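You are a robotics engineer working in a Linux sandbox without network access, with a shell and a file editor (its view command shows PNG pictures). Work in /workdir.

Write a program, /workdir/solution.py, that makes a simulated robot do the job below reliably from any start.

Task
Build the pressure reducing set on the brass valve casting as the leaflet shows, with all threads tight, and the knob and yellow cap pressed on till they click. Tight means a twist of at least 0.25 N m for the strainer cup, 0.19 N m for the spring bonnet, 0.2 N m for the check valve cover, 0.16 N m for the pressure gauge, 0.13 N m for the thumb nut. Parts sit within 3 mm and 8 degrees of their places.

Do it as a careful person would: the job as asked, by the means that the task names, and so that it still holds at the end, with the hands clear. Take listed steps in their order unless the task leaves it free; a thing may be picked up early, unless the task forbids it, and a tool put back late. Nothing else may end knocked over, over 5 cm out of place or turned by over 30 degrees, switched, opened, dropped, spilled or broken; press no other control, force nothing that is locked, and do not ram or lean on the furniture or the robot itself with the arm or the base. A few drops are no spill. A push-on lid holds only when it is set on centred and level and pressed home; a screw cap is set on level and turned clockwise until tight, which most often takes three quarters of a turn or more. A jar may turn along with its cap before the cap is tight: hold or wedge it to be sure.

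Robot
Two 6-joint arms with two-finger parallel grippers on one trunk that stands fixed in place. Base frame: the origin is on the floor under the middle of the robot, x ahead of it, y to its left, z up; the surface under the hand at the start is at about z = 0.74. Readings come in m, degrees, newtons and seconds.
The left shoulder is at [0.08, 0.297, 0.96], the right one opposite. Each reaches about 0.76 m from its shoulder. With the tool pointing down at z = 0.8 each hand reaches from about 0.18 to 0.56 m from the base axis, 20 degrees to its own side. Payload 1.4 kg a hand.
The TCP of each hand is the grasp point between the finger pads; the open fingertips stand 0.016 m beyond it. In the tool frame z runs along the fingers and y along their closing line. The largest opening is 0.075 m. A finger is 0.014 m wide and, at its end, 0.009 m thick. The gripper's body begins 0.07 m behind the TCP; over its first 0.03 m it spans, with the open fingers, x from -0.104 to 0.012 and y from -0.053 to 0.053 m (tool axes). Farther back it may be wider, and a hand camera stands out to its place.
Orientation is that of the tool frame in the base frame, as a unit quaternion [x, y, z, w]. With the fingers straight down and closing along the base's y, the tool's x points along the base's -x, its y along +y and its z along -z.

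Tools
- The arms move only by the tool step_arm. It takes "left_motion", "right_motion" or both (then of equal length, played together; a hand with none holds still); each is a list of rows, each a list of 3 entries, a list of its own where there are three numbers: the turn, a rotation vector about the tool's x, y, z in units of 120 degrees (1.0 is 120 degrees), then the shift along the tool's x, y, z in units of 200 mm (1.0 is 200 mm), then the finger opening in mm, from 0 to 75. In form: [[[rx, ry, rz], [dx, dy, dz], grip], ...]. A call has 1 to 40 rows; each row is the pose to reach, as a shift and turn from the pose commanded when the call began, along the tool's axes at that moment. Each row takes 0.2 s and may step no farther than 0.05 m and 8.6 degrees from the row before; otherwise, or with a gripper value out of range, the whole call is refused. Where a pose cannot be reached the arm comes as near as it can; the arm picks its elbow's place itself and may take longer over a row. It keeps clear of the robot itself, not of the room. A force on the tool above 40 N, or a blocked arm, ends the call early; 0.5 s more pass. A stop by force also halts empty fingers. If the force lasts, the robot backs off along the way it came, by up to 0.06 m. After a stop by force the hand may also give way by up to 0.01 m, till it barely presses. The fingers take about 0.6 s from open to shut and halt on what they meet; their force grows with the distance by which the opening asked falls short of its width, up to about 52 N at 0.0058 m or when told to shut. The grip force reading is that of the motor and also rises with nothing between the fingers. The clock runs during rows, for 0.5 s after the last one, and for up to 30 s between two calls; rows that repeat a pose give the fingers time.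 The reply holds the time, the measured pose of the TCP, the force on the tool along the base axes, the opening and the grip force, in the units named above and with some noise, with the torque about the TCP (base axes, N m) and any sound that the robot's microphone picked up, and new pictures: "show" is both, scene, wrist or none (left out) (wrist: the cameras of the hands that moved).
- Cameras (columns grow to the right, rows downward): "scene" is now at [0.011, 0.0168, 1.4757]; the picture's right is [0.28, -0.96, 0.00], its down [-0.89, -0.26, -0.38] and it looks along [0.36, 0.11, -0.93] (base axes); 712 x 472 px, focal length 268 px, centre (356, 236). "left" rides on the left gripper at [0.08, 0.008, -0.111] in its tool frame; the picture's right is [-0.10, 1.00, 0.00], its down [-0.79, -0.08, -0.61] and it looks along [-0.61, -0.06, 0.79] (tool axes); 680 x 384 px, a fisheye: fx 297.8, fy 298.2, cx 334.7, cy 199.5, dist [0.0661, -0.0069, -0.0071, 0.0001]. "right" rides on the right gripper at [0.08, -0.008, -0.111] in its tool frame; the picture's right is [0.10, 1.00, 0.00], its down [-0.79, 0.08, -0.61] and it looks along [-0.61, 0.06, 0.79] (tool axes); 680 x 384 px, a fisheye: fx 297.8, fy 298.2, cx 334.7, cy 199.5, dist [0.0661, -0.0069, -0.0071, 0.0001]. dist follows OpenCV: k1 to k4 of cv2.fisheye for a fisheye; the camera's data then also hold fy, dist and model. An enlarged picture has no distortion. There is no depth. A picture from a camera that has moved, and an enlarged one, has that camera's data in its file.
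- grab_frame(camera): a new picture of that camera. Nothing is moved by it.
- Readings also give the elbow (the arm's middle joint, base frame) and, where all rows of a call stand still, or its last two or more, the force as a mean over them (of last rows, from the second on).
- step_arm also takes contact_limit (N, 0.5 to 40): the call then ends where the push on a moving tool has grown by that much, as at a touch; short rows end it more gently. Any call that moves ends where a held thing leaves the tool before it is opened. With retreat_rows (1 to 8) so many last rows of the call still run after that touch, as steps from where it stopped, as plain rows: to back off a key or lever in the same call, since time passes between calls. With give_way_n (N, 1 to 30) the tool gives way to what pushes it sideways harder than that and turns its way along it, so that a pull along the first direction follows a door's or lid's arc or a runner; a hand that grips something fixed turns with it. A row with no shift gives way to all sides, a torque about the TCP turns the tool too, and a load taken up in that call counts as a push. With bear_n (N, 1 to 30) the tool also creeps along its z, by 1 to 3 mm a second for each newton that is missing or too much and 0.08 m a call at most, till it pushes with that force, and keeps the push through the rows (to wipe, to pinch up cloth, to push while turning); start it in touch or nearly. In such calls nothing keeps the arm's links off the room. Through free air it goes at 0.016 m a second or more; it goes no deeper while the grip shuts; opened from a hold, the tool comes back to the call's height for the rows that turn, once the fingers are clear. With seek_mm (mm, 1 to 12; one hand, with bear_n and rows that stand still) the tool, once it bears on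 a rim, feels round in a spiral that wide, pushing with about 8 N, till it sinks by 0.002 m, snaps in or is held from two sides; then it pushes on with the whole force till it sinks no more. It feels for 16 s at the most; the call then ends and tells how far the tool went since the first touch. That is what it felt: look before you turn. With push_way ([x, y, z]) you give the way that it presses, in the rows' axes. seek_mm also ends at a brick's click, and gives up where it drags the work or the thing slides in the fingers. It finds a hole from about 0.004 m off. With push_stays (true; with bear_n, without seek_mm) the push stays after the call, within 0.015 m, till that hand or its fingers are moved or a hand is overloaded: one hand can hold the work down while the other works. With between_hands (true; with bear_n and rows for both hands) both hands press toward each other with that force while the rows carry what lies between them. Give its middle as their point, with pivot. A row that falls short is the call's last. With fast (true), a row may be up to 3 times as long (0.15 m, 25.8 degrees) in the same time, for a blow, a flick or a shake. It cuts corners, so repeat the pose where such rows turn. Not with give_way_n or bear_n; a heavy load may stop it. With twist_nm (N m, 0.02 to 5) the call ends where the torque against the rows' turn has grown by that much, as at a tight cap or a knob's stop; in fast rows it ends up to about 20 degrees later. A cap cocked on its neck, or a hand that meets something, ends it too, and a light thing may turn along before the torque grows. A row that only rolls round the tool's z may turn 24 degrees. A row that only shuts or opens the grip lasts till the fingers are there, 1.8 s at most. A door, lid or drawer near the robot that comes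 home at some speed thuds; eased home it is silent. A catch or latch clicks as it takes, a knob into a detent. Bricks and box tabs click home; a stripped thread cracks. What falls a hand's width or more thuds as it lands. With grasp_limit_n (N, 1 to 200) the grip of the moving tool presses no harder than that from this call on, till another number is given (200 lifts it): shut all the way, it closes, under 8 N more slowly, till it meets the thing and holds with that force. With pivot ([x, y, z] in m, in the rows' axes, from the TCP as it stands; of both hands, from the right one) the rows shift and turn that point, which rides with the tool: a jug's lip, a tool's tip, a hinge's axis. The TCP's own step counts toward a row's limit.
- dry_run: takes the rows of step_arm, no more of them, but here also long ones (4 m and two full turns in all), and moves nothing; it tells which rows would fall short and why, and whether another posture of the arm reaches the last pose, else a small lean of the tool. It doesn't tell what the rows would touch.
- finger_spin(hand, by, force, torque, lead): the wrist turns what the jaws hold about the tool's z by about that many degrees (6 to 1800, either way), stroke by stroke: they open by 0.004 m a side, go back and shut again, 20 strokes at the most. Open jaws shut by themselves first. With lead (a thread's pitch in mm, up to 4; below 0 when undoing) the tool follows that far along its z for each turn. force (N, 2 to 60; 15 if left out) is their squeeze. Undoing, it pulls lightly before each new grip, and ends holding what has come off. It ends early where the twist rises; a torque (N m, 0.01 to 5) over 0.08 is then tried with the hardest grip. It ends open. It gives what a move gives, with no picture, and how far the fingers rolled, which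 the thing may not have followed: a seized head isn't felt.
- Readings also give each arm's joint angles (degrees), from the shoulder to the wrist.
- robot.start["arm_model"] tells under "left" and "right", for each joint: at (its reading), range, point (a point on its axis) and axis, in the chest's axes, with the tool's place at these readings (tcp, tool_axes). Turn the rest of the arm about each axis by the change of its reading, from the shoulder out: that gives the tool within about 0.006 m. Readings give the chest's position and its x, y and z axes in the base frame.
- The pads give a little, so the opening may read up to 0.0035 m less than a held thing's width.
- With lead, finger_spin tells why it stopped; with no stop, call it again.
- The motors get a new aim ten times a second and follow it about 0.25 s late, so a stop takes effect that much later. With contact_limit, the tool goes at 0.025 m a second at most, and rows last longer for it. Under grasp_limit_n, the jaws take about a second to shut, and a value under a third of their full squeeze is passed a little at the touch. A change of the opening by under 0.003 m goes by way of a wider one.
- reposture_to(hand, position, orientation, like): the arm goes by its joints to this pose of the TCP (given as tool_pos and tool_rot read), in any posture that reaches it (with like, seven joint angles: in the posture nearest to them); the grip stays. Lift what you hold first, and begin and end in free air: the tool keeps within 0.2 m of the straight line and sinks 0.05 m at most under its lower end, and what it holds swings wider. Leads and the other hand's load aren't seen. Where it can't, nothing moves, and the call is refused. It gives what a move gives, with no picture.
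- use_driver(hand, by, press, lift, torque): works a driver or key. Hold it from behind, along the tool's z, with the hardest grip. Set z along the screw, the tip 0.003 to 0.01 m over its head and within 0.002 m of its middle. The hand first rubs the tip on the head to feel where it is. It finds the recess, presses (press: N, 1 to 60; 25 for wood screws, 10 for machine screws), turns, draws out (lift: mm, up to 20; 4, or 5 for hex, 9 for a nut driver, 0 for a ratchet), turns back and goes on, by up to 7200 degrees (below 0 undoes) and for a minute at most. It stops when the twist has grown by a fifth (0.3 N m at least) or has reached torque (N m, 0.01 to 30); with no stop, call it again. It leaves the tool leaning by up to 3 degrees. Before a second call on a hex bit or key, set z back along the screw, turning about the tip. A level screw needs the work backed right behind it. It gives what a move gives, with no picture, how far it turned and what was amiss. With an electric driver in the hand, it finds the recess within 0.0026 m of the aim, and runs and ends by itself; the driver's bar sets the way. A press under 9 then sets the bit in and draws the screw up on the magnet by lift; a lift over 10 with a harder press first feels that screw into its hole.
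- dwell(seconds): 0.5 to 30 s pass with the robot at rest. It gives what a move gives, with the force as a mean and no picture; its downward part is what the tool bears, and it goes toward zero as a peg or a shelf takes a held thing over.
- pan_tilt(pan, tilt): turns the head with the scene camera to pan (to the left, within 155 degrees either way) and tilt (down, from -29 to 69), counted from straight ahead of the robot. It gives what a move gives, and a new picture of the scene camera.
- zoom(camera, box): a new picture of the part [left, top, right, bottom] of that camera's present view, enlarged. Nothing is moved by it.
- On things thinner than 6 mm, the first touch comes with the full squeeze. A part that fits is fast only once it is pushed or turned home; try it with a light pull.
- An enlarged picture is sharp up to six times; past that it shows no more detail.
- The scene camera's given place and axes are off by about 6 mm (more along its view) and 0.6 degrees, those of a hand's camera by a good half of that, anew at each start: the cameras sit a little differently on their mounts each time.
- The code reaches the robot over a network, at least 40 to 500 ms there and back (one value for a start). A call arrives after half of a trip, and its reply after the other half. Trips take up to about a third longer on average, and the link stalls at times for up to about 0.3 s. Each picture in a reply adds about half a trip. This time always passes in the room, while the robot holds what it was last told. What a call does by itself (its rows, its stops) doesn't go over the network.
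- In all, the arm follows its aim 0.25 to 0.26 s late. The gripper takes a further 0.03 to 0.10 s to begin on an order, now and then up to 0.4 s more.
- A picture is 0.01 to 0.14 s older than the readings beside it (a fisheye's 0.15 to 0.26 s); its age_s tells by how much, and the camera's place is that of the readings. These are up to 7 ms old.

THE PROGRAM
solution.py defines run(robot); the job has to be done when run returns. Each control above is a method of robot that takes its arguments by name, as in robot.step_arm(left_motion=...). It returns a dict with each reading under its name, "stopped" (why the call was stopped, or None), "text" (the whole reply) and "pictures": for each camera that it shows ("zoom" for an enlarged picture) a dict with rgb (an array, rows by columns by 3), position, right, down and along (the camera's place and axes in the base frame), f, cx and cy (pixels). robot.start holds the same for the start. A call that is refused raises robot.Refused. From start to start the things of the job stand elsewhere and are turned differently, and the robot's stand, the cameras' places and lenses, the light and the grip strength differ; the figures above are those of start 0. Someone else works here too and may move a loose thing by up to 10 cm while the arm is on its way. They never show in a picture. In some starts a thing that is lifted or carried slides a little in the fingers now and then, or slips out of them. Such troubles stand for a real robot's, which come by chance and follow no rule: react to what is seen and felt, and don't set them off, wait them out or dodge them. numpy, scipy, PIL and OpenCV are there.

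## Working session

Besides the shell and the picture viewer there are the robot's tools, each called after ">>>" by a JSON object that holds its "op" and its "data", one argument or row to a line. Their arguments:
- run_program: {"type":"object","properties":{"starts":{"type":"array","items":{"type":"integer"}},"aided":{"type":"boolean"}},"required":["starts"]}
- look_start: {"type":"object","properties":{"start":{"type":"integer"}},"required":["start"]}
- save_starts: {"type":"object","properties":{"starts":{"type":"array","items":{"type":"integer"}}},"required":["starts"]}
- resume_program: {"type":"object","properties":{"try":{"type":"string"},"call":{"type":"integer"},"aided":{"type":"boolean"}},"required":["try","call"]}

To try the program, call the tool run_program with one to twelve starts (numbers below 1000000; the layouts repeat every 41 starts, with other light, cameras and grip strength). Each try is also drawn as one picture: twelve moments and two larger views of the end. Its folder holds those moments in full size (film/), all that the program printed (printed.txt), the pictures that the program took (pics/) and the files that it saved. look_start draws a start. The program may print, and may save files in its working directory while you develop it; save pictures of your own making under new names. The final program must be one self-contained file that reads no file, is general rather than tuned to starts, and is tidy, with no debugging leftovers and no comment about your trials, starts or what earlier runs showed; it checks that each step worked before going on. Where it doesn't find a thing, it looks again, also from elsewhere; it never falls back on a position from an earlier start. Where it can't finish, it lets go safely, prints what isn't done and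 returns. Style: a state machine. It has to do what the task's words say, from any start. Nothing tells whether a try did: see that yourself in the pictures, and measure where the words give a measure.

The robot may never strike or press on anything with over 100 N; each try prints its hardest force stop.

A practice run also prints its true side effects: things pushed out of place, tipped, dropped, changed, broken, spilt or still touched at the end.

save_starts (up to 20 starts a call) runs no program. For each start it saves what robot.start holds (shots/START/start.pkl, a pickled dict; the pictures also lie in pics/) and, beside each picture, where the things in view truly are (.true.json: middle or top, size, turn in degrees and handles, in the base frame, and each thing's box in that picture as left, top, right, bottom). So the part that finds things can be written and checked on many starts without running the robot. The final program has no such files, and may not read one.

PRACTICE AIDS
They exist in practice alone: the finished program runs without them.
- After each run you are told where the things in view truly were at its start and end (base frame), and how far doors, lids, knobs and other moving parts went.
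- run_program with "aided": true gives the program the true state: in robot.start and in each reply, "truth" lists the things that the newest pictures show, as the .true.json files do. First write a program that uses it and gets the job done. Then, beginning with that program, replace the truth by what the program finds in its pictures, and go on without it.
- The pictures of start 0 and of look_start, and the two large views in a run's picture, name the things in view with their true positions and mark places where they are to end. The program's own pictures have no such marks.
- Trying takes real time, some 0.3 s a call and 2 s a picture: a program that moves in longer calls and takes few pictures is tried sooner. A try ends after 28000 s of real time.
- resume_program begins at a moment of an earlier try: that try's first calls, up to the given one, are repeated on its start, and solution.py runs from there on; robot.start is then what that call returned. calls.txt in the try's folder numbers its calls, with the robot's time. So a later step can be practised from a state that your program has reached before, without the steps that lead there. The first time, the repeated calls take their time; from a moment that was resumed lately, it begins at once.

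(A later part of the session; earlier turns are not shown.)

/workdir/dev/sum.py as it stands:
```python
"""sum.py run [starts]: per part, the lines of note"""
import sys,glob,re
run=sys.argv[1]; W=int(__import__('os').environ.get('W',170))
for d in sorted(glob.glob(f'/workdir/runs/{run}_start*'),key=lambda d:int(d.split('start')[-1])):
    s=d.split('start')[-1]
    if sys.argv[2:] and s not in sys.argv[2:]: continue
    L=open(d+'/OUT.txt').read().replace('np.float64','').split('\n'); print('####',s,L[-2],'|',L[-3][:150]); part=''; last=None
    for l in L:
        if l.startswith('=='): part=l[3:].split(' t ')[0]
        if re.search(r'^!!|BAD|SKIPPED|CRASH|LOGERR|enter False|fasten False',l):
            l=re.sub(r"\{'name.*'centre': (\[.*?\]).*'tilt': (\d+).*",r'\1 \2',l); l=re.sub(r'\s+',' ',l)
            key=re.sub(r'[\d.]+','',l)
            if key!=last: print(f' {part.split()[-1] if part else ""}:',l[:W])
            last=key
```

```bash
cd /workdir && W=150 python3 dev/sum.py 028
```

```text
#### 3 END t 2090 cpu 264 | The set is built.
 valve: !! fetch the left arm fell short t 1126 n 861 [0.181, 0.297, 0.75] 90
 valve: !! fetch row 1 steps farther than a row can; nothing moved t 1215 n 972 [0.181, 0.297, 0.75] 90
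 valve: !! fetch no way was found to take the check valve as it lay t 1253 n 1024 [0.181, 0.297, 0.75] 90
 valve: !! fetch the left arm fell short t 1283 n 1060 [0.181, 0.297, 0.75] 90
 valve: SKIPPED check valve
#### 5 END t 2186 cpu 245 | The set is built.
#### 9 END t 2413 cpu 334 | The set is built.
 diaphragm:  SEEN None sh 0.57 TRUE [-0.05 -1. ] dz 4 tilt 9 BAD t 553 n 391
 diaphragm: !! check the diaphragm is not seen to be in its place t 553 n 391 [0.414, -0.24, 0.807] 9
 diaphragm:  SEEN None sh 0.51 TRUE [-0.05 -1. ] dz 4 tilt 9 BAD t 587 n 419
 diaphragm: !! fetch the diaphragm is not where it was seen t 618 n 442 [0.414, -0.24, 0.807] 9
 diaphragm: !! find the diaphragm was not found t 828 n 611 [0.414, -0.24, 0.807] 9
 diaphragm: SKIPPED diaphragm
 washer:  enter False L[ 0.1 -0.7 63.8] S[-1.7 -0.5 59.4] E[-1.9 0.2 58.2] start 50 n 994
 washer:  enter False L[ 0.8 0.4 65.5] S[-0.2 -0.5 59.5] E[ 0.3 -1.8 58.7] start 50 n 1015
 washer:  enter False L[-0.1 -0.3 63.7] S[ 0.2 -0.7 59.1] E[ 0.2 -1.1 58.8] start 50 n 1032
 washer:  enter False L[-0.9 -0.7 63.6] S[-1.2 -0.7 59.2] E[-2. -0.3 58.7] start 50 n 1049
 washer: !! fit the fibre washer did not go in t 1445 n 1051 [0.419, -0.189, 0.82] 5
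#### 10 END t 2034 cpu 236 | The set is built.
 seal:  SEEN dz 0.6 tilt 1 sh 0.71 TRUE [0.01 1.01] dz -3 tilt 19 BAD t 189 n 128
#### 11 END t 2092 cpu 209 | The set is built.
 cap: !! fit there is no room to fit the test point cap t 1451 n 980 [0.288, 0.109, 0.791] 0
#### 14 END t 2314 cpu 242 | The set is built.
#### 17 END t 2098 cpu 369 | The set is built.
 washer: !! fetch the fibre washer slipped out of the fingers t 1049 n 822 [0.409, -0.006, 0.742] 0
 nut:  fasten False [-1. -0.6 61.6] F -1
 nut: !! fit the thumb nut slipped out of the fingers t 1821 n 1466 [0.654, -0.24, 0.007] 180
 nut:  SEEN None sh 0.37 TRUE [295.27 11.9 ] dz -796 tilt 180 BAD t 1858 n 1495
 nut: !! fetch the thumb nut is not where it was seen t 1889 n 1519 [0.654, -0.24, 0.007] 180
 nut: SKIPPED thumb nut
#### 18 END t 2508 cpu 318 | The set is built.
 cup: !! check the casting is not where it was seen t 455 n 298 [0.421, -0.125, 0.816] 0
 spring:  enter False L[ 0.9 0.7 72.4] S[-0.1 0.3 67.1] E[-1.3 2.7 65.7] start 58 n 572
 cover: !! fetch the check valve cover slipped out of the fingers t 1312 n 962 [0.405, 0.025, 0.753] 0
 cover: !! fit there is no room to fit the check valve cover t 1358 n 1002 [0.404, 0.025, 0.781] 0
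 cap: !! fetch the fingers did not get down to the test point cap t 1812 n 1393 [0.305, 0.322, 0.748] 0
 lever: !! fetch the stop lever was handled often, to no avail t 2193 n 1661 [0.351, 0.266, 0.766] 0
 lever: SKIPPED stop lever
#### 20 END t 2459 cpu 318 | The set is built.
 washer: !! fetch the fingers did not get down to the fibre washer t 1278 n 875 [0.314, 0.11, 0.766] 0
 cap: !! fetch the left arm fell short t 1640 n 1121 [0.17, 0.116, 0.748] 0
 cap: !! fetch no way was found to take the test point cap as it lay t 1698 n 1168 [0.17, 0.116, 0.748] 0
 cap: !! fetch the left arm fell short t 1778 n 1229 [0.17, 0.116, 0.748] 0
 cap: SKIPPED test point cap
#### 21 END t 2498 cpu 270 | The set is built.
 washer: !! fetch the fingers did not close on the fibre washer as they should t 1143 n 829 [0.42, 0.174, 0.763] 29
 washer: !! fetch the fibre washer is not where it was seen t 1183 n 859 [0.42, 0.174, 0.763] 29
 washer: SKIPPED fibre washer
#### 22 END t 795 cpu 187 | The set is built.
 seal:  SEEN dz 5.1 tilt 5 sh 0.83 TRUE [-1.57 0.79] dz 0 tilt 10 BAD t 152 n 112
 seal: !! check the cup seal is not seen to be in its place t 152 n 112 [0.32, -0.107, 0.788] 10
 seal:  SEEN dz -0.0 tilt 1 sh 0.65 TRUE [-1.57 0.79] dz 0 tilt 10 BAD t 182 n 141
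 diaphragm: !! fetch the diaphragm is not where it was seen t 566 n 407 [0.352, 0.03, 0.747] 0
 diaphragm: !! find the casting was not found t 585 n 427 [0.352, 0.03, 0.747] 0
 diaphragm: SKIPPED diaphragm
 diaphragm: !! find the casting was not found t 632 n 478 [0.478, -0.016, 0.745] 0
 diaphragm: SKIPPED slip ring
 diaphragm: !! find the casting was not found t 694 n 546 [0.274, 0.365, 0.774] 0
 diaphragm: SKIPPED coil spring
 diaphragm: !! find the casting was not found t 751 n 614 [0.467, 0.29, 0.763] 0
 diaphragm: SKIPPED spring plate
#### 23 END t 1492 cpu 322 | The set is built.
 cartridge:  SEEN dz 0.5 tilt 2 sh 0.73 TRUE [ 1.08 -2.16] dz 5 tilt 4 BAD t 574 n 417
 diaphragm: !! fetch the right arm fell short t 611 n 443 [0.427, 0.014, 0.761] 0
 diaphragm: !! clear_away no way was found to take the check valve cover as it lay t 672 n 482 [0.427, 0.014, 0.761] 0
 diaphragm:  SEEN None sh 0.41 TRUE [-6.12 -5.78] dz 14 tilt 17 BAD t 803 n 592
 diaphragm: !! check the diaphragm is not seen to be in its place t 803 n 592 [0.467, -0.148, 0.82] 17
 diaphragm:  SEEN None sh 0.35 TRUE [-6.12 -5.78] dz 14 tilt 17 BAD t 840 n 621
 diaphragm: !! fetch the diaphragm is not where it was seen t 1016 n 763 [0.467, -0.148, 0.82] 17
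 diaphragm: SKIPPED diaphragm
 ring:  enter False L[-1.1 -0.3 69.7] S[-0.2 0.5 64.6] E[-2.2 2.6 62.4] start 58 n 810
 ring:  enter False L[-0.6 -0.4 70. ] S[-0.8 -0.3 64.4] E[-2.3 3.1 63. ] start 58 n 826
 ring:  enter False L[-0.9 -0.2 73.5] S[ 1.4 0.3 65.3] E[-0.9 3.6 62.7] start 58 n 842
 ring: !! fit the slip ring did not go in t 1190 n 860 [0.468, -0.148, 0.844] 2
 ring:  enter False L[ 0.5 -0.7 72.8] S[-0.5 -0.5 71. ] E[-1.4 0.9 65.4] start 58 n 917
 ring:  enter False L[ 0.1 0. 74.2] S[ 1.6 0.6 72.1] E[ 2.4 -1.6 66.9] start 58 n 933
 ring:  SEEN None sh 0.27 TRUE [-1.12 -3.78] dz 3 tilt 46 BAD t 1346 n 960
 ring: !! check the slip ring is not seen to be in its place t 1346 n 960 [0.472, -0.146, 0.82] 46
 ring: !! find the casting was not found t 1362 n 980 [0.472, -0.146, 0.82] 46
 ring: SKIPPED slip ring
 ring: !! find the casting was not found t 1392 n 1014 [0.32, -0.345, 0.76] 0
 ring: SKIPPED coil spring
 ring: !! find the casting was not found t 1448 n 1082 [0.364, 0.001, 0.763] 0
 ring: SKIPPED spring plate
```

```bash
cd /workdir; ls; ls runs | tail -15; wc -l src/*.py; ls dev
```

```text
build.py
dev
keep
mont.py
old
pics
runs
shots
solution.py
src
start0
tmp
027_start7
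027_start8
027_start9
028_start10
028_start11
028_start14
028_start17
028_start18
028_start20
028_start21
028_start22
028_start23
028_start3
028_start5
028_start9
   257 src/a_geom.py
   208 src/b_bench.py
   325 src/c_arm.py
   254 src/d_shapes.py
   149 src/e_kit.py
    44 src/f_hand.py
   277 src/g_plan.py
    87 src/h_rig.py
   361 src/i_find.py
   272 src/j_scene.py
   386 src/k_hands.py
   239 src/l_fit.py
   161 src/m_job.py
  3020 total
base0.py
cal0.pkl
cal1.pkl
cal10.pkl
cal11.pkl
cal12.pkl
cal13.pkl
cal14.pkl
cal15.pkl
cal16.pkl
cal17.pkl
cal18.pkl
cal19.pkl
cal2.pkl
cal3.pkl
cal4.pkl
cal5.pkl
cal6.pkl
cal7.pkl
cal8.pkl
cal9.pkl
calls.py
dl.py
fake.py
go6.sh
h.py
lint.py
m1.py
m2.py
m3.py
m4.py
m5.py
m6.py
m7.py
m8.py
n1.py
off.py
p0.py
p1.py
p2.py
p3.py
p4.py
p5.py
p6.py
p7.py
p8.py
p9.py
path.py
rp.py
s1.py
s2.py
s3.py
s4.py
s5.py
show.py
sum.py
t1.py
t10.py
t11.py
t12.py
t13.py
t14.py
t15.py
t16.py
t17.py
t2.py
t3.py
t4.py
t5.py
t6.py
t7.py
t8.py
t9.py
tr.py
u1.py
u2.py
u3.py
u4.py
v1.py
vis0.py
w1.py
w2.py
w3.py
w4.py
w5.py
w6.py
w7.py
x_asm.py
x_close.py
x_dry.py
x_fric.py
x_fric2.py
x_fric3.py
x_fric4.py
x_fric5.py
x_r.py
x_touch.py
y.py
z.py
```

```bash
cd /workdir; W=170 python3 dev/sum.py 028 22 23 | head -120
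```

```text
#### 22 END t 795 cpu 187 | The set is built.
 seal:  SEEN dz 5.1 tilt 5 sh 0.83 TRUE [-1.57 0.79] dz 0 tilt 10 BAD t 152 n 112
 seal: !! check the cup seal is not seen to be in its place t 152 n 112 [0.32, -0.107, 0.788] 10
 seal:  SEEN dz -0.0 tilt 1 sh 0.65 TRUE [-1.57 0.79] dz 0 tilt 10 BAD t 182 n 141
 diaphragm: !! fetch the diaphragm is not where it was seen t 566 n 407 [0.352, 0.03, 0.747] 0
 diaphragm: !! find the casting was not found t 585 n 427 [0.352, 0.03, 0.747] 0
 diaphragm: SKIPPED diaphragm
 diaphragm: !! find the casting was not found t 632 n 478 [0.478, -0.016, 0.745] 0
 diaphragm: SKIPPED slip ring
 diaphragm: !! find the casting was not found t 694 n 546 [0.274, 0.365, 0.774] 0
 diaphragm: SKIPPED coil spring
 diaphragm: !! find the casting was not found t 751 n 614 [0.467, 0.29, 0.763] 0
 diaphragm: SKIPPED spring plate
#### 23 END t 1492 cpu 322 | The set is built.
 cartridge:  SEEN dz 0.5 tilt 2 sh 0.73 TRUE [ 1.08 -2.16] dz 5 tilt 4 BAD t 574 n 417
 diaphragm: !! fetch the right arm fell short t 611 n 443 [0.427, 0.014, 0.761] 0
 diaphragm: !! clear_away no way was found to take the check valve cover as it lay t 672 n 482 [0.427, 0.014, 0.761] 0
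 diaphragm:  SEEN None sh 0.41 TRUE [-6.12 -5.78] dz 14 tilt 17 BAD t 803 n 592
 diaphragm: !! check the diaphragm is not seen to be in its place t 803 n 592 [0.467, -0.148, 0.82] 17
 diaphragm:  SEEN None sh 0.35 TRUE [-6.12 -5.78] dz 14 tilt 17 BAD t 840 n 621
 diaphragm: !! fetch the diaphragm is not where it was seen t 1016 n 763 [0.467, -0.148, 0.82] 17
 diaphragm: SKIPPED diaphragm
 ring:  enter False L[-1.1 -0.3 69.7] S[-0.2 0.5 64.6] E[-2.2 2.6 62.4] start 58 n 810
 ring:  enter False L[-0.6 -0.4 70. ] S[-0.8 -0.3 64.4] E[-2.3 3.1 63. ] start 58 n 826
 ring:  enter False L[-0.9 -0.2 73.5] S[ 1.4 0.3 65.3] E[-0.9 3.6 62.7] start 58 n 842
 ring: !! fit the slip ring did not go in t 1190 n 860 [0.468, -0.148, 0.844] 2
 ring:  enter False L[ 0.5 -0.7 72.8] S[-0.5 -0.5 71. ] E[-1.4 0.9 65.4] start 58 n 917
 ring:  enter False L[ 0.1 0. 74.2] S[ 1.6 0.6 72.1] E[ 2.4 -1.6 66.9] start 58 n 933
 ring:  SEEN None sh 0.27 TRUE [-1.12 -3.78] dz 3 tilt 46 BAD t 1346 n 960
 ring: !! check the slip ring is not seen to be in its place t 1346 n 960 [0.472, -0.146, 0.82] 46
 ring: !! find the casting was not found t 1362 n 980 [0.472, -0.146, 0.82] 46
 ring: SKIPPED slip ring
 ring: !! find the casting was not found t 1392 n 1014 [0.32, -0.345, 0.76] 0
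 ring: SKIPPED coil spring
 ring: !! find the casting was not found t 1448 n 1082 [0.364, 0.001, 0.763] 0
 ring: SKIPPED spring plate
```

```bash
cd /workdir; cat src/l_fit.py src/m_job.py
```

```text
# ---------------------------------------------------------------- fitting parts to the casting

class Fitting:
    """Sets a part in its place with the right hand, and makes it fast."""

    def __init__(self, hands, kind):
        self.hands, self.rig, self.scene, self.arm, self.kind = hands, hands.rig, hands.scene, hands.right, kind
        self.site = self.R = self.offset = self.yaw = self.on = self.back = None
        self.arrived = self.engaged = self.fast = False
        self.screwed = 0.0

    def plan(self, held, width):
        self.site = Site(self.scene, self.kind)
        self.hands.make_way("right", self.site.at(0))
        cost, self.yaw, self.on, self.back = self.site.plan(held, width)
        if not np.isfinite(cost):
            raise Trouble(f"there is no room to fit the {self.kind.name}")
        self.R, self.offset = self.site.turn_for(held, self.yaw), held.p

    def within_reach(self):
        """Cuts the tool's turns down to what the arm reaches; tells whether enough is left."""
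        def reaches(turn):
            return all(self.arm.reaches(*self.pose(z, turn), 0.5 * DEG) for z in (self.kind.seat, self.kind.start))

        self.on, self.back = ([0.0, *itertools.takewhile(reaches, np.linspace(0, end, int(abs(end) / 0.04) + 1))][-1]
                              for end in (self.on, self.back))
        return self.back - self.on > 24 * DEG if self.kind.fix == "screw" else self.arm.reaches(
            *self.pose(self.kind.start), 0.3 * DEG)

    def pose(self, z, turn=0.0):
        """The tool's pose with the part's foot at this height."""
        R = rot_z(turn) @ self.R
        return self.site.at(z) - R @ self.offset, R

    def foot(self):
        p, R = self.arm.pose
        return (p + R @ self.offset - self.site.at(0))[2]

    def look(self):
        """Finds the hand, the part in it and the port anew."""
        hands = self.hands
        wide = self.rig.hand_view("right")[0]
        if hands.look_at_held() < 0.15:
            raise Trouble(f"the {self.kind.name} does not lie right in the fingers")
        self.scene.look_at_casting(self.arm, wide, self.site.at(self.kind.mouth), [hands.carried()])
        self.R, self.offset = self.site.turn_for(hands.held, self.yaw), hands.held.p

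    def run(self):
        """Fits the part that is in the hand."""
        self.plan(self.hands.held, self.hands.width)
        for _ in range(4):
            self.hands.travel(self.arm, *self.pose(self.site.top + 16 * MM))
            self.arrived, aimed = True, self.pose(0)[0]
            self.look()
            if norm(self.pose(0)[0] - aimed) > 10 * MM or not self.within_reach():
                self.plan(self.hands.held, self.hands.width)
            elif self.enter() and self.fasten():
                return self.let_go()
            else:
                self.withdraw()
        raise Trouble(f"the {self.kind.name} did not go in")

    def withdraw(self):
        self.screwed, self.engaged, self.fast = 0.0, False, False
        self.arm.relax()
        self.hands.rise(self.arm, max(self.site.top + 16 * MM - self.foot(), 0))

    def retake(self, part):
        """Takes hold of a part that sits unfinished at its port, and fits it."""
        hands, kind, width = self.hands, self.kind, fitting_width(self.kind)
        p, R = self.pose((part.p - self.site.at(0))[2])
        hands.travel(self.arm, p + UP * (hands.clearance(part, p) + 15 * MM), R, grip=width + 10)
        self.rig.hand_view("right")
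        hands.close_on(kind, part, Stance(self.arm, p, R, width, width + 10))
        self.scene.fitted.remove(kind.name)
        if kind.fix and (self.engaged or self.entered()) and self.fasten():
            return self.let_go()
        self.withdraw()
        return self.run()

    # ---- setting in

    def line_up(self, z, lead):
        """Comes down to just above a height, with the part over the port's middle."""
        for _ in range(3):
            for above in np.arange(lead, 1.9 * MM, -2.5 * MM):
                self.arm.creep(self.arm.solve_near(*self.pose(z + above)))
            if norm((self.arm.pose[0] - self.pose(z)[0])[:2]) < 1.1 * MM:
                break

    def sink(self, z):
        """Lowers the part in stages too short to press hard; tells whether it got there."""
        while self.foot() > z + 2 * MM:
            was = self.foot()
            goal = max(z - 1 * MM, was - 9 * MM)
            self.arm.move(*self.pose(goal), step=0.003)
            if was - self.foot() < 0.45 * (was - goal):
                return False
        return True

    def entered(self):
        self.hands.check_hold(self.arm)
        return self.foot() < self.kind.start + min(0.4 * (self.kind.mouth - self.kind.start), 3 * MM)

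    def enter(self):
        kind, top = self.kind, self.site.top
        self.arm.clicked = False
        self.line_up(top, 9.5 * MM)
        if top > kind.mouth + 10 * MM and self.sink(kind.mouth + 10 * MM):
            self.line_up(kind.mouth, 7 * MM)
        self.sink(kind.start)
        if not self.entered():
            self.arm.stay(3, bear_n=8, seek_mm=8, push_way=(-UP @ self.R).tolist())
        return self.entered() or self.arm.clicked or (kind.fix == "screw" and self.foot() < kind.mouth - 2.5 * MM)

    def let_go(self):
        kind, arm = self.kind, self.arm
        arm.relax()
        if not kind.fix and self.foot() < kind.start - 2 * MM:
            p, R = arm.pose
            arm.creep(arm.solve_near(p + UP * (kind.start - self.foot()), R))
        self.scene.fitted.append(kind.name)
        self.hands.release(self.hands.width + 7, TABLE_Z + max(kind.start + kind.height, self.site.top))

    # ---- making fast

    def fasten(self):
        self.engaged = True
        self.fast = {"screw": self.screw, "click": self.press, None: lambda: True}[self.kind.fix]()
        return self.fast

    def press(self):
        for force in (9, 15, 22, 28):
            if not self.arm.clicked:
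                self.arm.stay(6, bear_n=force)
        return self.arm.clicked

    def turned(self):
        turn = azimuth((self.arm.pose[1] @ self.R.T)[:, 0])
        middle = (self.on + self.back) / 2
        return middle + wrap(turn - middle)

    def stroke(self, last, z, step, **options):
        """Turns the tool about the port; gives the clockwise turn made and whether it was stopped."""
        first = self.turned()
        turns = np.linspace(first, last, int(abs(last - first) / step) + 2)[1:]
        reply = self.arm.play_path([self.arm.solve(*self.pose(z, turn)) for turn in turns], **options)
        return first - self.turned(), bool(reply["stopped"])

    def regrip(self, turn, z):
        self.arm.stay(grip=self.hands.width + 8)
        self.stroke(turn, z, 16 * DEG, fast=True)
        self.arm.approach(*self.pose(z, turn), (1, 1, 2.5))
        self.arm.stay(grip=0)
        self.hands.check_hold(self.arm)

    def screw(self):
        """Turns the part down its thread and tightens it; undoes it again where it jams early."""
        kind, jams = self.kind, 0
        full = (kind.start - kind.seat) / kind.pitch * 2 * np.pi
        while self.screwed < full + 600 * DEG:
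            z = max(kind.start - kind.pitch * self.screwed / (2 * np.pi), kind.seat)
            if self.turned() - self.on < 22 * DEG:
                self.regrip(self.back, z)
            left = full - 50 * DEG - self.screwed
            end = self.on if left < 15 * DEG else max(self.on, self.turned() - left)
            pace = dict(step=7.5 * DEG, twist_nm=0.24)
            if self.screwed < 90 * DEG:
                pace.update(bear_n=4)
            elif -150 * DEG < left < 15 * DEG:
                pace.update(step=2 * DEG, twist_nm=0.17, bear_n=60 * kind.torque)
            before, (made, stopped) = self.screwed, self.stroke(end, z, **pace)
            self.screwed += made
            if stopped and left - made < 200 * DEG and self.tighten(z):
                return True
            jams = jams + 1 if self.screwed - before < 10 * DEG else 0
            if jams > 2:
                self.unscrew(self.screwed + 180 * DEG, z)
                return False
        raise Trouble(f"the {kind.name} turns without getting tight")

    def unscrew(self, angle, z):
        while angle > 0:
            if self.back - self.turned() < 22 * DEG:
                self.regrip(self.on, z)
            made = -self.stroke(self.back, z, 7.5 * DEG)[0]
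            if made < 5 * DEG:
                raise Trouble(f"the {self.kind.name} is jammed")
            angle, z = angle - made, min(z + self.kind.pitch * made / (2 * np.pi), self.kind.start)

    def tighten(self, z):
        """Twists by small steps, bearing down so that the casting stays put, till the torque is there."""
        arm, torque, readings = self.arm, self.kind.torque, []
        if self.turned() - self.on < 25 * DEG:
            self.regrip(self.back, z)
        arm.stay(6, bear_n=90 * torque)
        first = self.turned()
        while len(readings) < 22 and (len(readings) < 3 or np.mean(readings[-2:]) < torque + 0.25):
            arm.twist(1.5 * DEG, bear_n=90 * torque)
            readings.append(arm.torque[2])
        arm.relax()
        self.screwed += first - self.turned()
        return np.mean(readings[-3:]) > torque + 0.12

    # ---- checking

    def inspect(self, leeway=0.0):
        """With the empty hand above the port: the part as it is seen to sit there, or None."""
        arm, kind, site, scene = self.arm, self.kind, self.site, self.scene
        arm.stay(grip=OPEN)
        scene.look_at_casting(arm, self.rig.hand_view("right")[0], site.at(kind.mouth), [])
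        view = self.rig.hand_zoom("right", site.part(kind.seat).middle, site.part(0).size + 15 * MM)
        others = [scene.casting, *scene.built(set(KINDS) - {kind.name}), *fingers_at(*arm.pose, arm.width)]
        needed = kind.plain - self.fast * (0.25 if kind.fix else leeway)
        level = [site.part(z) for z in np.arange(kind.seat, kind.mouth + 2 * MM, 3 * MM)]
        cocked = [part.turned(part.middle + UP * 10 * MM, rot(heading(way * DEG) * 13 * DEG))
                  for part in level[1:] for way in range(0, 360, 45) if kind.height < kind.diameter and not kind.fix]
        for guesses, shift, turn, reach, least in ((level, 0.4, 0.03, 1.5, needed), (cocked, 1, 0.08, 2, kind.plain)):
            fits = [refine(guess, [view], np.array([shift, shift, 2]) * MM, [turn, turn, 0.05], (reach, 1, 0.6), others)
                    for guess in guesses]
            part, share = max(fits, key=lambda fit: fit[1] + 0.03 * (fit is fits[0]), default=(None, 0))
            if share > least:
                return part
        return None

    def inspect_again(self):
        """Comes back to the port, and looks from another side."""
        self.plan(Site(self.scene, self.kind).best_hold(), fitting_width(self.kind))
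        self.within_reach()
        turn = np.clip(max(self.on, self.back, key=abs), -35 * DEG, 35 * DEG)
        above = self.hands.clearance(self.site.part(self.kind.mouth), self.pose(0)[0])
        self.hands.travel(self.arm, *self.pose(above + 15 * MM, turn), grip=OPEN)
        return self.inspect(0.1)

    def is_done(self, part):
        return (part is not None and (self.fast or not self.kind.fix)
                and part.p[2] < self.site.at(self.kind.seat + 4 * MM)[2] and angle_between(part.axis, UP) < 6 * DEG)


# ---------------------------------------------------------------- the job

class Job:
    """The state machine: each state does one step and gives the state that follows."""

    SETBACKS, HANDLINGS = 7, 14

    def __init__(self, robot):
        self.robot, self.rig = robot, Rig(robot)
        self.scene = self.hands = self.fitting = None
        self.todo, self.uncalibrated = list(KINDS.values()), list(SIDE)
        self.setbacks, self.handlings, self.slid, self.cleared = 0, 0, False, []

    def run(self):
        state = self.set_up
        while state:
            try:
                state = state()
            except (Trouble, self.robot.Refused) as trouble:
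                state = self.after(state, trouble)
        print("Not done: " + ", ".join(kind.name for kind in self.todo) if self.todo else "The set is built.")

    def after(self, state, trouble):
        print(f"Setback in {state.__name__}: {trouble}")
        self.setbacks += 1
        if state == self.finish or self.setbacks > self.SETBACKS + 2:
            return None
        return self.finish if self.setbacks > self.SETBACKS else self.set_up if state == self.set_up else self.recover

    def set_up(self):
        views = self.rig.head_views()
        self.scene = Scene(self.rig)
        self.hands = Handling(self.rig, self.scene)
        self.scene.survey(*views)
        while self.uncalibrated:
            self.rig.calibrate(self.uncalibrated[0])
            del self.uncalibrated[0]
        self.hands.search()
        return self.choose

    def choose(self):
        if not self.todo:
            return self.finish
        if not self.scene.fitted and not self.slid and self.scene.casting_shift() is not None:
            return self.place_casting
        if self.todo[0].name in self.scene.fitted:
            return self.revisit
        if self.endangered():
            return self.clear_away
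        return self.fetch if self.todo[0].name in self.scene.loose else self.find

    def place_casting(self):
        scene, shift = self.scene, self.scene.casting_shift()
        scene.reserved = [Solid(CASTING, scene.casting.p + shift, scene.casting.R)]
        for name in scene.in_the_way(shift)[:1]:
            self.count_handling()
            self.hands.transfer(KINDS[name])
            return self.choose
        scene.reserved, self.slid = [], True
        self.hands.slide_casting(shift)
        self.hands.survey()
        return self.choose

    def endangered(self):
        """The parts for later that the casting could pen in, as it turns a little under the work."""
        return [name for name in self.scene.in_the_way(np.zeros(3), 0.025)
                if self.cleared.count(name) < 2 and name != self.todo[0].name]

    def clear_away(self):
        name = self.endangered()[0]
        self.cleared.append(name)
        self.hands.transfer(KINDS[name])
        return self.choose

    def find(self):
        self.hands.survey()
        self.hands.search()
        if self.todo[0] in self.scene.missing():
            raise Trouble(f"the {self.todo[0].name} was not found")
        return self.choose

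    def count_handling(self):
        self.handlings += 1
        if self.handlings > self.HANDLINGS:
            raise Trouble(f"the {self.todo[0].name} was handled often, to no avail")

    def fetch(self):
        kind = self.todo[0]
        self.count_handling()
        grasp = self.hands.final_grasp(kind)
        if grasp:
            return self.fit if self.hands.pick(kind, grasp) else self.choose
        self.hands.transfer(kind)
        return self.choose

    def fit(self):
        self.fitting = Fitting(self.hands, self.todo[0])
        self.fitting.run()
        return self.check

    def check(self):
        if not self.fitting.is_done(self.fitting.inspect()):
            raise Trouble(f"the {self.todo[0].name} is not seen to be in its place")
        return self.advance

    def revisit(self):
        """Looks at a part that may have been left at its port, and deals with what is found."""
        self.count_handling()
        part = self.fitting.inspect_again()
        if self.fitting.is_done(part):
            return self.advance
        if part:
            self.fitting.retake(part)
            return self.check
        self.scene.fitted.remove(self.todo[0].name)
        self.fitting = None
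        return self.find

    def advance(self):
        del self.todo[0]
        self.hands.spurned.clear()
        self.scene.ruled_out.clear()
        self.scene.used.clear()
        self.fitting, self.setbacks, self.handlings = None, 0, 0
        return self.choose

    def make_safe(self):
        """Leaves both hands empty and raised."""
        hands, fitting = self.hands, self.fitting
        if hands.lost():
            hands.held = None
        if hands.held and fitting and fitting.engaged:
            fitting.let_go()
        for arm in self.rig.arms.values():
            if arm.pose[0][2] < 0.92:
                arm.relax()
                if not hands.holds(arm) and arm.grip < arm.width:
                    arm.stay(grip=arm.width + 8)
                hands.rise(arm, 0.93 - arm.pose[0][2])
        if hands.held:
            self.fitting = None
            hands.put_down()

    def recover(self):
        """Gets clear; a part that left the fingers over its port is looked for there first."""
        self.make_safe()
        if self.fitting and self.fitting.arrived and self.fitting.kind in self.scene.missing():
            self.scene.fitted.append(self.fitting.kind.name)
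        return self.find

    def finish(self):
        if self.hands and self.scene.casting:
            self.make_safe()
            for hand in SIDE:
                self.hands.retire(hand)


def run(robot):
    Job(robot).run()
```

```bash
cd /workdir; cat src/k_hands.py
```

```text
# ---------------------------------------------------------------- taking and putting down

class Handling:
    """Carries parts about the bench; the part in a hand is kept in that hand's tool frame."""

    def __init__(self, rig, scene):
        self.rig, self.scene, self.right = rig, scene, rig.arms["right"]
        self.arm = self.kind = self.held = self.taken = None
        self.width, self.lie, self.spurned = 0.0, 0, []

    # ---- moving

    def carried(self):
        return self.held.carried(*self.arm.pose)

    def holds(self, arm):
        return self.held is not None and arm is self.arm

    def bulk(self, arm):
        cloud = gripper_cloud(0, int(max(arm.width, arm.grip) / 5 + 1) * 5)[::3]
        return np.r_[cloud, self.held.skin(4 * MM)[0]] if self.holds(arm) else cloud

    def travel(self, arm, p, R, grip=None):
        """Rises, crosses above everything in the way, and comes down to a pose."""
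        terrain, cloud, (start_p, start_R) = self.scene.terrain(), self.bulk(arm), arm.pose
        raised = min(start_p[2], p[2])
        for _ in range(8):
            level = raised
            first = arm.solve_near(at_height(start_p, max(start_p[2], level)), start_R)
            last = arm.solve_near(at_height(p, max(p[2], level)), R)
            crossing = np.linspace(first, last, int(np.abs(last - first).max() / (6 * DEG)) + 2)
            points, turns = map(np.array, zip(*[arm.model.pose(q, arm.play) for q in crossing]))
            need = terrain.overlap(placed(cloud, points, turns), 16 * MM)
            if need.max() < 0:
                break
            raised = np.max((np.maximum(points[:, 2], level) + need)[need >= 0]) + 4 * MM
        path = [arm.solve_near(at_height(start_p, z), start_R) for z in np.arange(start_p[2], level, 0.025)[1:]]
        path += [first, last] if level > start_p[2] else [last]
        self.follow(arm, path, fast=not self.holds(arm), grip=grip)
        if level > p[2]:
            heights = np.linspace(level, p[2], int((level - p[2]) / 0.03) + 2)[1:]
            self.follow(arm, [arm.solve_near(at_height(p, z), R) for z in heights])

    def follow(self, arm, path, **options):
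        """Follows a path through free air."""
        reply = arm.play_path(path, **options)
        if "left the tool" in (reply["stopped"] or ""):
            arm.rest()
            self.check_hold(arm)
            reply = arm.play_path(path[np.argmin(norm(np.array(path) - arm.q)):], **options)
        self.check_hold(arm)
        if reply["stopped"]:
            raise Trouble(f"the {arm.hand} arm was stopped: {reply['stopped']}")
        if np.abs(arm.q - path[-1]).max() > 9 * DEG:
            raise Trouble(f"the {arm.hand} arm fell short")

    def lost(self):
        return self.held is not None and self.arm.width < 4

    def check_hold(self, arm):
        if arm is self.arm and self.lost():
            self.held = None
            raise Trouble(f"the {self.kind.name} slipped out of the fingers")

    def shift(self, arm, p, R, step=0.02):
        self.follow(arm, arm.line(p, R, step))

    def rise(self, arm, by, **options):
        p, R = arm.pose
        self.follow(arm, [arm.solve_near(p + UP * z, R) for z in np.linspace(0, by, int(by / 0.012) + 3)[1:]], **options)

    def retire(self, hand):
        arm = self.rig.arms[hand]
        if norm(arm.pose[0] - HOME[hand]) > 0.03:
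            self.travel(arm, HOME[hand], tool_turn(0))

    def make_way(self, hand, point):
        """Sends the other arm home if it is near where this hand is going."""
        other = "left" if hand == "right" else "right"
        there = self.rig.arms[other].pose[0]
        if norm((there - point)[:2]) < 0.36 or there[1] * SIDE[other] < 0.15:
            self.retire(other)

    def go_to(self, stance, above, grip=None):
        """Travels to above a stance; it stays spurned if that fails."""
        self.make_way(stance.arm.hand, stance.p)
        self.spurned.append(stance)
        self.travel(stance.arm, stance.p + UP * above, stance.R, grip)
        self.spurned.pop()

    def reachable(self, stances):
        """Those of the stances that the arm reaches, clear of the robot's own body, and that have not failed."""
        shunned = [(stance, 0.03, 14 * DEG) for stance in self.spurned]
        for stance in stances:
            arm, p, R = stance.arm, stance.p, stance.R
            if any(other.arm is arm and norm(p - other.p) < shift and norm(rotvec(R @ other.R.T)) < turn
                   for other, shift, turn in shunned):
                continue
            try:
                postures = [arm.solve_near(p + UP * 0.07, R), arm.solve(p + UP * 0.01, R), arm.solve(p, R)]
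            except Trouble:
                continue
            if p[0] < NEAR_BODY:
                self.make_way(arm.hand, p)
            if p[0] < NEAR_BODY and arm.blocked(postures).any():
                shunned.append((stance, 0.012, 5 * DEG))
            else:
                yield stance

    # ---- looking

    def survey(self):
        """Looks over the bench with the head, and with the hands for any part that the head does not see."""
        for hand in SIDE:
            self.retire(hand)
        self.scene.survey(*self.rig.head_views())

    def search(self):
        """Looks for the missing parts with the hands' cameras, first where the robot hides the bench."""
        board = self.scene.board
        for x, y in itertools.product(np.arange(-0.15, 0.31, 0.15), np.arange(0.25, -0.6, -0.16)):
            if not self.scene.missing():
                break
            self.scene.ruled_out.clear()
            point = at_height(board.to_world([x, y, 0]), BOARD_Z)
            hand = "left" if point[1] > 0 else "right"
            arm, R = self.rig.arms[hand], tool_turn(90 * DEG * SIDE[hand] * np.sign(abs(point[1]) - 0.3))
            self.make_way(hand, point)
            self.travel(arm, np.array([np.clip(point[0], 0.3, 0.45), point[1], 0.93]), R, grip=OPEN)
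            self.scene.look_round(arm, point)

    def look_from_aside(self, kind, liked):
        """Looks for a part from farther off, with nothing in the line of sight; rather with the liked arm."""
        target, terrain = self.scene.loose[kind.name].middle + UP * 5 * MM, self.scene.terrain(kind.name)
        options = []

        def crowding(arm, p, R):
            yield terrain.crowding(placed(gripper_cloud(0, 75), p - UP * 0.02, R)), Stance(arm, p, R, 0, OPEN)

        for arm, pitch, distance in itertools.product(self.rig.arms.values(), (0, 20, -20, -35), (0.12, 0.17)):
            R = np.array([tool_turn(yaw * DEG, pitch * DEG) for yaw in range(0, 360, 15)])
            p = target - R[:, :, 2] * distance
            costs = strain(arm, p, R) + abs(pitch) / 20 + 20 * distance + 3 * (arm is not liked)
            costs += 12 * blocked_view(terrain, arm, p, R, target)
            options += [(cost, partial(crowding, arm, *pose)) for cost, *pose in zip(costs, p, R)]
        stance = next(self.reachable(best_first(options)), None)
        if stance:
            self.go_to(stance, 0, grip=OPEN)
        found = stance and self.scene.look_at(stance.arm, kind)
        if not found:
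            self.scene.ruled_out.append(self.scene.loose.pop(kind.name))
            raise Trouble(f"the {kind.name} is not where it was seen")
        return found

    def look_at_held(self):
        """Finds how the part lies in the fingers; tells how well the picture bears that out."""
        arm, (p, R) = self.arm, self.arm.pose
        taken, fingers, fits = self.taken.carried(p, R), fingers_at(p, R, arm.width), []
        view = self.rig.hand_zoom(arm.hand, taken.middle, taken.size + 10 * MM)
        for slide, tilt in ((0, 0), (3, 0), (0, 8), (0, -8), (6, 0), (3, 16), (3, -16), (10, 0)):
            guess = self.taken.carried(p + R[:, 2] * slide * MM, R @ rot([0, tilt * DEG, 0]))
            fits.append(refine(guess, [view], np.array([2, 0.3, 1.5]) * MM, [0.01, 0.06, 0.01],
                               (3, 2, 1, 0.6, 0.4), fingers, R))
            if fits[-1][1] > max(0.45, 0.8 * self.kind.plain):
                break
        part, share = max(fits, key=lambda fit: fit[1] + 0.05 * (fit is fits[0]))
        sight, sunk = part.middle - view.p, (part.middle - taken.middle) @ R[:, 2]
        drift = sight / (sight @ R[:, 2]) * np.clip(sunk, -2 * MM, 1.5 * MM)
        self.held = Solid(part.shape, part.p - drift, part.R).relative(p, R)
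        return share

    # ---- planning

    def final_grasp(self, kind):
        """A grasp by which the right hand can fit the part, if there is one as it stands."""
        part = self.scene.loose[kind.name]
        if part.axis[2] < np.cos(6 * DEG):
            return None
        search = GraspSearch(kind, part, self.scene.terrain(kind.name))
        return next(self.reachable(search.for_fitting(self.right, Site(self.scene, kind).best_hold())), None)

    def plan_transfer(self, kind, terrain):
        """A grasp that leaves the part better to take: more upright, freer or nearer.

        Gives the grasp and the lie in which the part is then to rest, or None.
        """
        part = self.scene.loose[kind.name]
        search, spots = GraspSearch(kind, part, terrain), self.scene.free_spots(terrain)
        for lie in range(np.argmin([abs(tilt - angle_between(part.axis, UP)) for tilt, _ in kind.lies]) + 1):
            grasps, hopeless = search.for_turning(self.rig.arms.values(), lie), set()
            for grasp in self.reachable(g for g in grasps if (g.arm, g.lean) not in hopeless):
                held = part.relative(grasp.p, grasp.R)
                if next(best_first(places(kind, grasp.arm, held, grasp.width, lie, terrain, spots)), None):
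                    return grasp, lie
                hopeless.add((grasp.arm, grasp.lean))
        return None

    def best_place(self):
        """Where to put down the part in the hand, so that it is good to take from there."""
        kind, terrain, hold = self.kind, self.scene.terrain(), Site(self.scene, self.kind).best_hold()

        def afterwards(p, R):
            return 0 if kind.round else np.minimum(strain(self.right, p - R @ hold.R.T @ hold.p, R @ hold.R.T), 10)

        def next_cost(place):
            part = self.scene.settled(kind, self.held.carried(place.p, place.R), self.lie)
            search, arms = GraspSearch(kind, part, terrain), self.rig.arms.values()
            ways = [search.for_turning(arms, lie) for lie in range(self.lie)] or [search.for_fitting(self.right, hold)]
            return min([30] + [grasp.cost for way in ways for grasp in itertools.islice(way, 1)])

        options = best_first(places(kind, self.arm, self.held, self.width, self.lie, terrain,
                                    self.scene.free_spots(terrain), afterwards))
        rated = []
        for place in itertools.islice(options, 60):
            if len(rated) > 8 and place.cost + (8 if self.lie else 1) > min(rated, key=lambda pair: pair[0])[0]:
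                break
            rated.append((place.cost + next_cost(place), place))
        return next(self.reachable(itertools.chain(best_first(rated, 99), options)), None)

    # ---- doing

    def pick(self, kind, grasp):
        """Takes a part; gives False where it lies so otherwise than thought that a new plan is needed."""
        arm, part = grasp.arm, self.scene.loose[kind.name]
        above = self.clearance(part, grasp.p) + 22 * MM
        self.go_to(grasp, above, grasp.opening)
        found = self.scene.look_at(arm, kind)
        if not found:
            found = self.look_from_aside(kind, arm)
            self.go_to(grasp, above, grasp.opening)
            self.rig.hand_view(arm.hand)
        if kind.round:
            found = Solid(found.shape, found.p, rot_between(part.axis, found.axis) @ part.R)
        if norm(found.middle - part.middle) > 7 * MM or norm(rotvec(found.R @ part.R.T)) > 12 * DEG:
            return False
        p, R = found.at(part.local(grasp.p)), found.R @ part.R.T @ grasp.R
        self.spurned.append(grasp)
        self.close_on(kind, found, Stance(arm, p, R, grasp.width, grasp.opening))
        self.spurned.pop()
        del self.scene.loose[kind.name]
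        self.follow(arm, [arm.solve_near(p + UP * z, R) for z in (0.008, 0.018, 0.03)])
        return True

    @staticmethod
    def clearance(part, p):
        """How far the hand must rise from a point for its fingertips to clear a part."""
        return max(part.skin(3 * MM)[0][:, 2].max() + FINGERTIP - p[2], 0)

    def close_on(self, kind, part, grasp):
        """Comes down from just above a part and grips it."""
        arm, p, R, above = grasp.arm, grasp.p, grasp.R, self.clearance(part, grasp.p)
        arm.creep(arm.solve_near(p + UP * (above + 6 * MM), R))
        if above > 8 * MM:
            self.shift(arm, p + UP * 6 * MM, R, 0.012)
        arm.approach(p + UP * 2.5 * MM, R, (1, 1, 2.5))
        arm.approach(p, R, (2, 2, 1.5))
        if norm(arm.pose[0] - p) > 5 * MM:
            raise Trouble(f"the fingers did not get down to the {kind.name}")
        arm.relax()
        arm.stay(grip=0)
        if not -4.5 < arm.width - grasp.width < 3:
            arm.stay(grip=max(grasp.opening, arm.width + 6))
            raise Trouble(f"the fingers did not close on the {kind.name} as they should")
        self.arm, self.kind, self.width, self.lie = arm, kind, grasp.width, 0
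        held = part.relative(*arm.pose)
        held.p[1] -= held.at(part.local(p))[1]
        if abs(held.axis[1]) < 0.7:
            held = held.turned(held.middle, rot_between(held.axis, unit(held.axis * [1, 0, 1])))
        self.held = self.taken = held

    def pivoted(self):
        """Whether a part held aslant is seen to have turned in the fingers."""
        was = self.held
        if abs(was.axis[0]) > 0.17 and self.look_at_held() > 0.4 and angle_between(was.axis, self.held.axis) > 6 * DEG:
            return True
        self.held = was
        return False

    def put_down(self):
        arm, kind = self.arm, self.kind
        for again in (False, True):
            place = self.best_place()
            if not place:
                raise Trouble(f"no place was found for the {kind.name}")
            self.go_to(place, 0.025)
            self.rig.hand_view(arm.hand)
            if again or not self.pivoted():
                break
        self.shift(arm, place.p + UP * 5 * MM, place.R)
        arm.move(place.p - UP * 5 * MM, place.R, step=0.004, contact_limit=5)
        self.check_hold(arm)
        part = self.carried()
        self.scene.loose[kind.name] = self.scene.settled(kind, part, self.lie)
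        self.scene.used.append(self.scene.loose[kind.name].middle)
        self.release(place.opening, part.skin(3 * MM)[0][:, 2].max())

    def release(self, opening, top):
        """Opens the fingers and lifts them clear of a height."""
        self.arm.stay(2, grip=opening)
        self.held = None
        self.rise(self.arm, max(top + FINGERTIP - self.arm.pose[0][2], 0) + 0.02)

    def hemming(self, kind):
        """The loose parts that stand where the gripper would take this one if it lay alone."""
        scene = self.scene
        others = {name: part for name, part in scene.loose.items() if name != kind.name}
        plan = self.plan_transfer(kind, Terrain(scene.floor, [scene.casting, *scene.built()]))
        if plan:
            cloud = placed(gripper_cloud(plan[0].width, plan[0].opening), plan[0].p, plan[0].R)
            for name in sorted(others, key=lambda name: others[name].distance(cloud).min()):
                if Terrain(np.float32(0), [others[name]]).overlap(cloud, 6 * MM) > 0:
                    yield KINDS[name]

    def transfer(self, kind):
        """Moves a part to a better place; where others hem it in, moves one of them instead."""
        for moved in itertools.chain([kind], self.hemming(kind)):
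            plan = self.plan_transfer(moved, self.scene.terrain(moved.name))
            if plan:
                if self.pick(moved, plan[0]):
                    self.lie = plan[1]
                    self.put_down()
                return
        self.spurned.clear()
        if self.scene.casting.distance(self.look_from_aside(kind, self.right).skin(3 * MM)[0]).min() < 15 * MM:
            self.push_casting(self.scene.loose[kind.name])
        raise Trouble(f"no way was found to take the {kind.name} as it lay")

    # ---- moving the casting

    def drag(self, arm, R, shift):
        """Moves the tool level by so much against the casting's friction."""
        start, pull = arm.pose[0], np.zeros(3)
        for _ in range(14):
            gap = (start + shift - arm.pose[0]) * [1, 1, 0]
            if gap @ unit(shift) < 3 * MM or norm(pull) > norm(shift) + 0.05:
                break
            pull += unit(gap) * min(0.7 * norm(gap), 0.012)
            if arm.play_path([arm.solve_near(start + pull, R)])["stopped"]:
                break
        arm.relax()
        self.scene.casting = Solid(CASTING, self.scene.casting.p + (arm.pose[0] - start) * [1, 1, 0], self.scene.casting.R)

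    def slide_casting(self, shift):
        """Takes the bare casting by its middle boss and slides it over the mat."""
        arm, scene, terrain = self.right, self.scene, self.scene.terrain()
        boss = np.array([PORTS["reducer"] * MM, 0, 38 * MM + FINGERTIP])
        p, R = scene.casting.at(boss), scene.casting.R @ np.array([tool_turn(yaw * DEG) for yaw in range(0, 360, 10)])
        costs = strain(arm, p, R) + strain(arm, p + shift, R) + 12 * np.abs(R[:, :, 1] @ scene.casting.R[:, 0])
        costs += [terrain.crowding(placed(gripper_cloud(62, 62), p, turn)) for turn in R]
        grasps = best_first((cost, Stance(arm, p, turn, 48, 62)) for cost, turn in zip(costs, R))
        grasp = next(self.reachable(grasps), None)
        if not grasp:
            raise Trouble("no way was found to take the casting")
        self.go_to(grasp, 0.055, grasp.opening)
        scene.look_at_casting(arm, self.rig.hand_view("right")[0], p, [])
        self.shift(arm, scene.casting.at(boss), grasp.R, 0.012)
        arm.stay(grip=0)
        self.drag(arm, grasp.R, shift)
        arm.stay(2, grip=grasp.opening + 6)
        self.rise(arm, 0.06)

    def push_casting(self, part):
        """Pushes the casting away from a part that lies against it, with the shut fingers."""
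        casting, terrain, options = self.scene.casting, self.scene.terrain(), []
        along, side, _ = casting.local(part.middle)
        way = -np.sign(side) * casting.R[:, 1]

        def crowding(arm, p, R):
            cloud = placed(gripper_cloud(0, 0), p + np.outer([-0.005, 0.005], way), R).reshape(-1, 3)
            yield terrain.crowding(cloud), Stance(arm, p, R, 0, 0)

        for arm, station, pitch in itertools.product(self.rig.arms.values(), np.arange(-0.15, 0.151, 0.01), (0, 20, -20)):
            R = np.array([tool_turn(yaw * DEG, pitch * DEG) for yaw in range(0, 360, 15)])
            p = casting.at([station, np.sign(side) * 0.036, 0.014]) - R[:, :, 2] * FINGERTIP
            costs = strain(arm, p, R) + strain(arm, p + 0.06 * way, R) + abs(station - along) / 0.01 + abs(pitch) / 20
            options += [(cost, partial(crowding, arm, *pose)) for cost, *pose in zip(costs, p, R)]
        stance = next(self.reachable(best_first(options, 20)), None)
        if stance:
            self.go_to(stance, 0.09, grip=0)
            self.rig.hand_view(stance.arm.hand)
            self.shift(stance.arm, stance.p, stance.R, 0.012)
            self.drag(stance.arm, stance.R, 0.04 * way)
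            self.shift(stance.arm, stance.arm.pose[0] - 8 * MM * way, stance.R)
            self.rise(stance.arm, 0.1)
```

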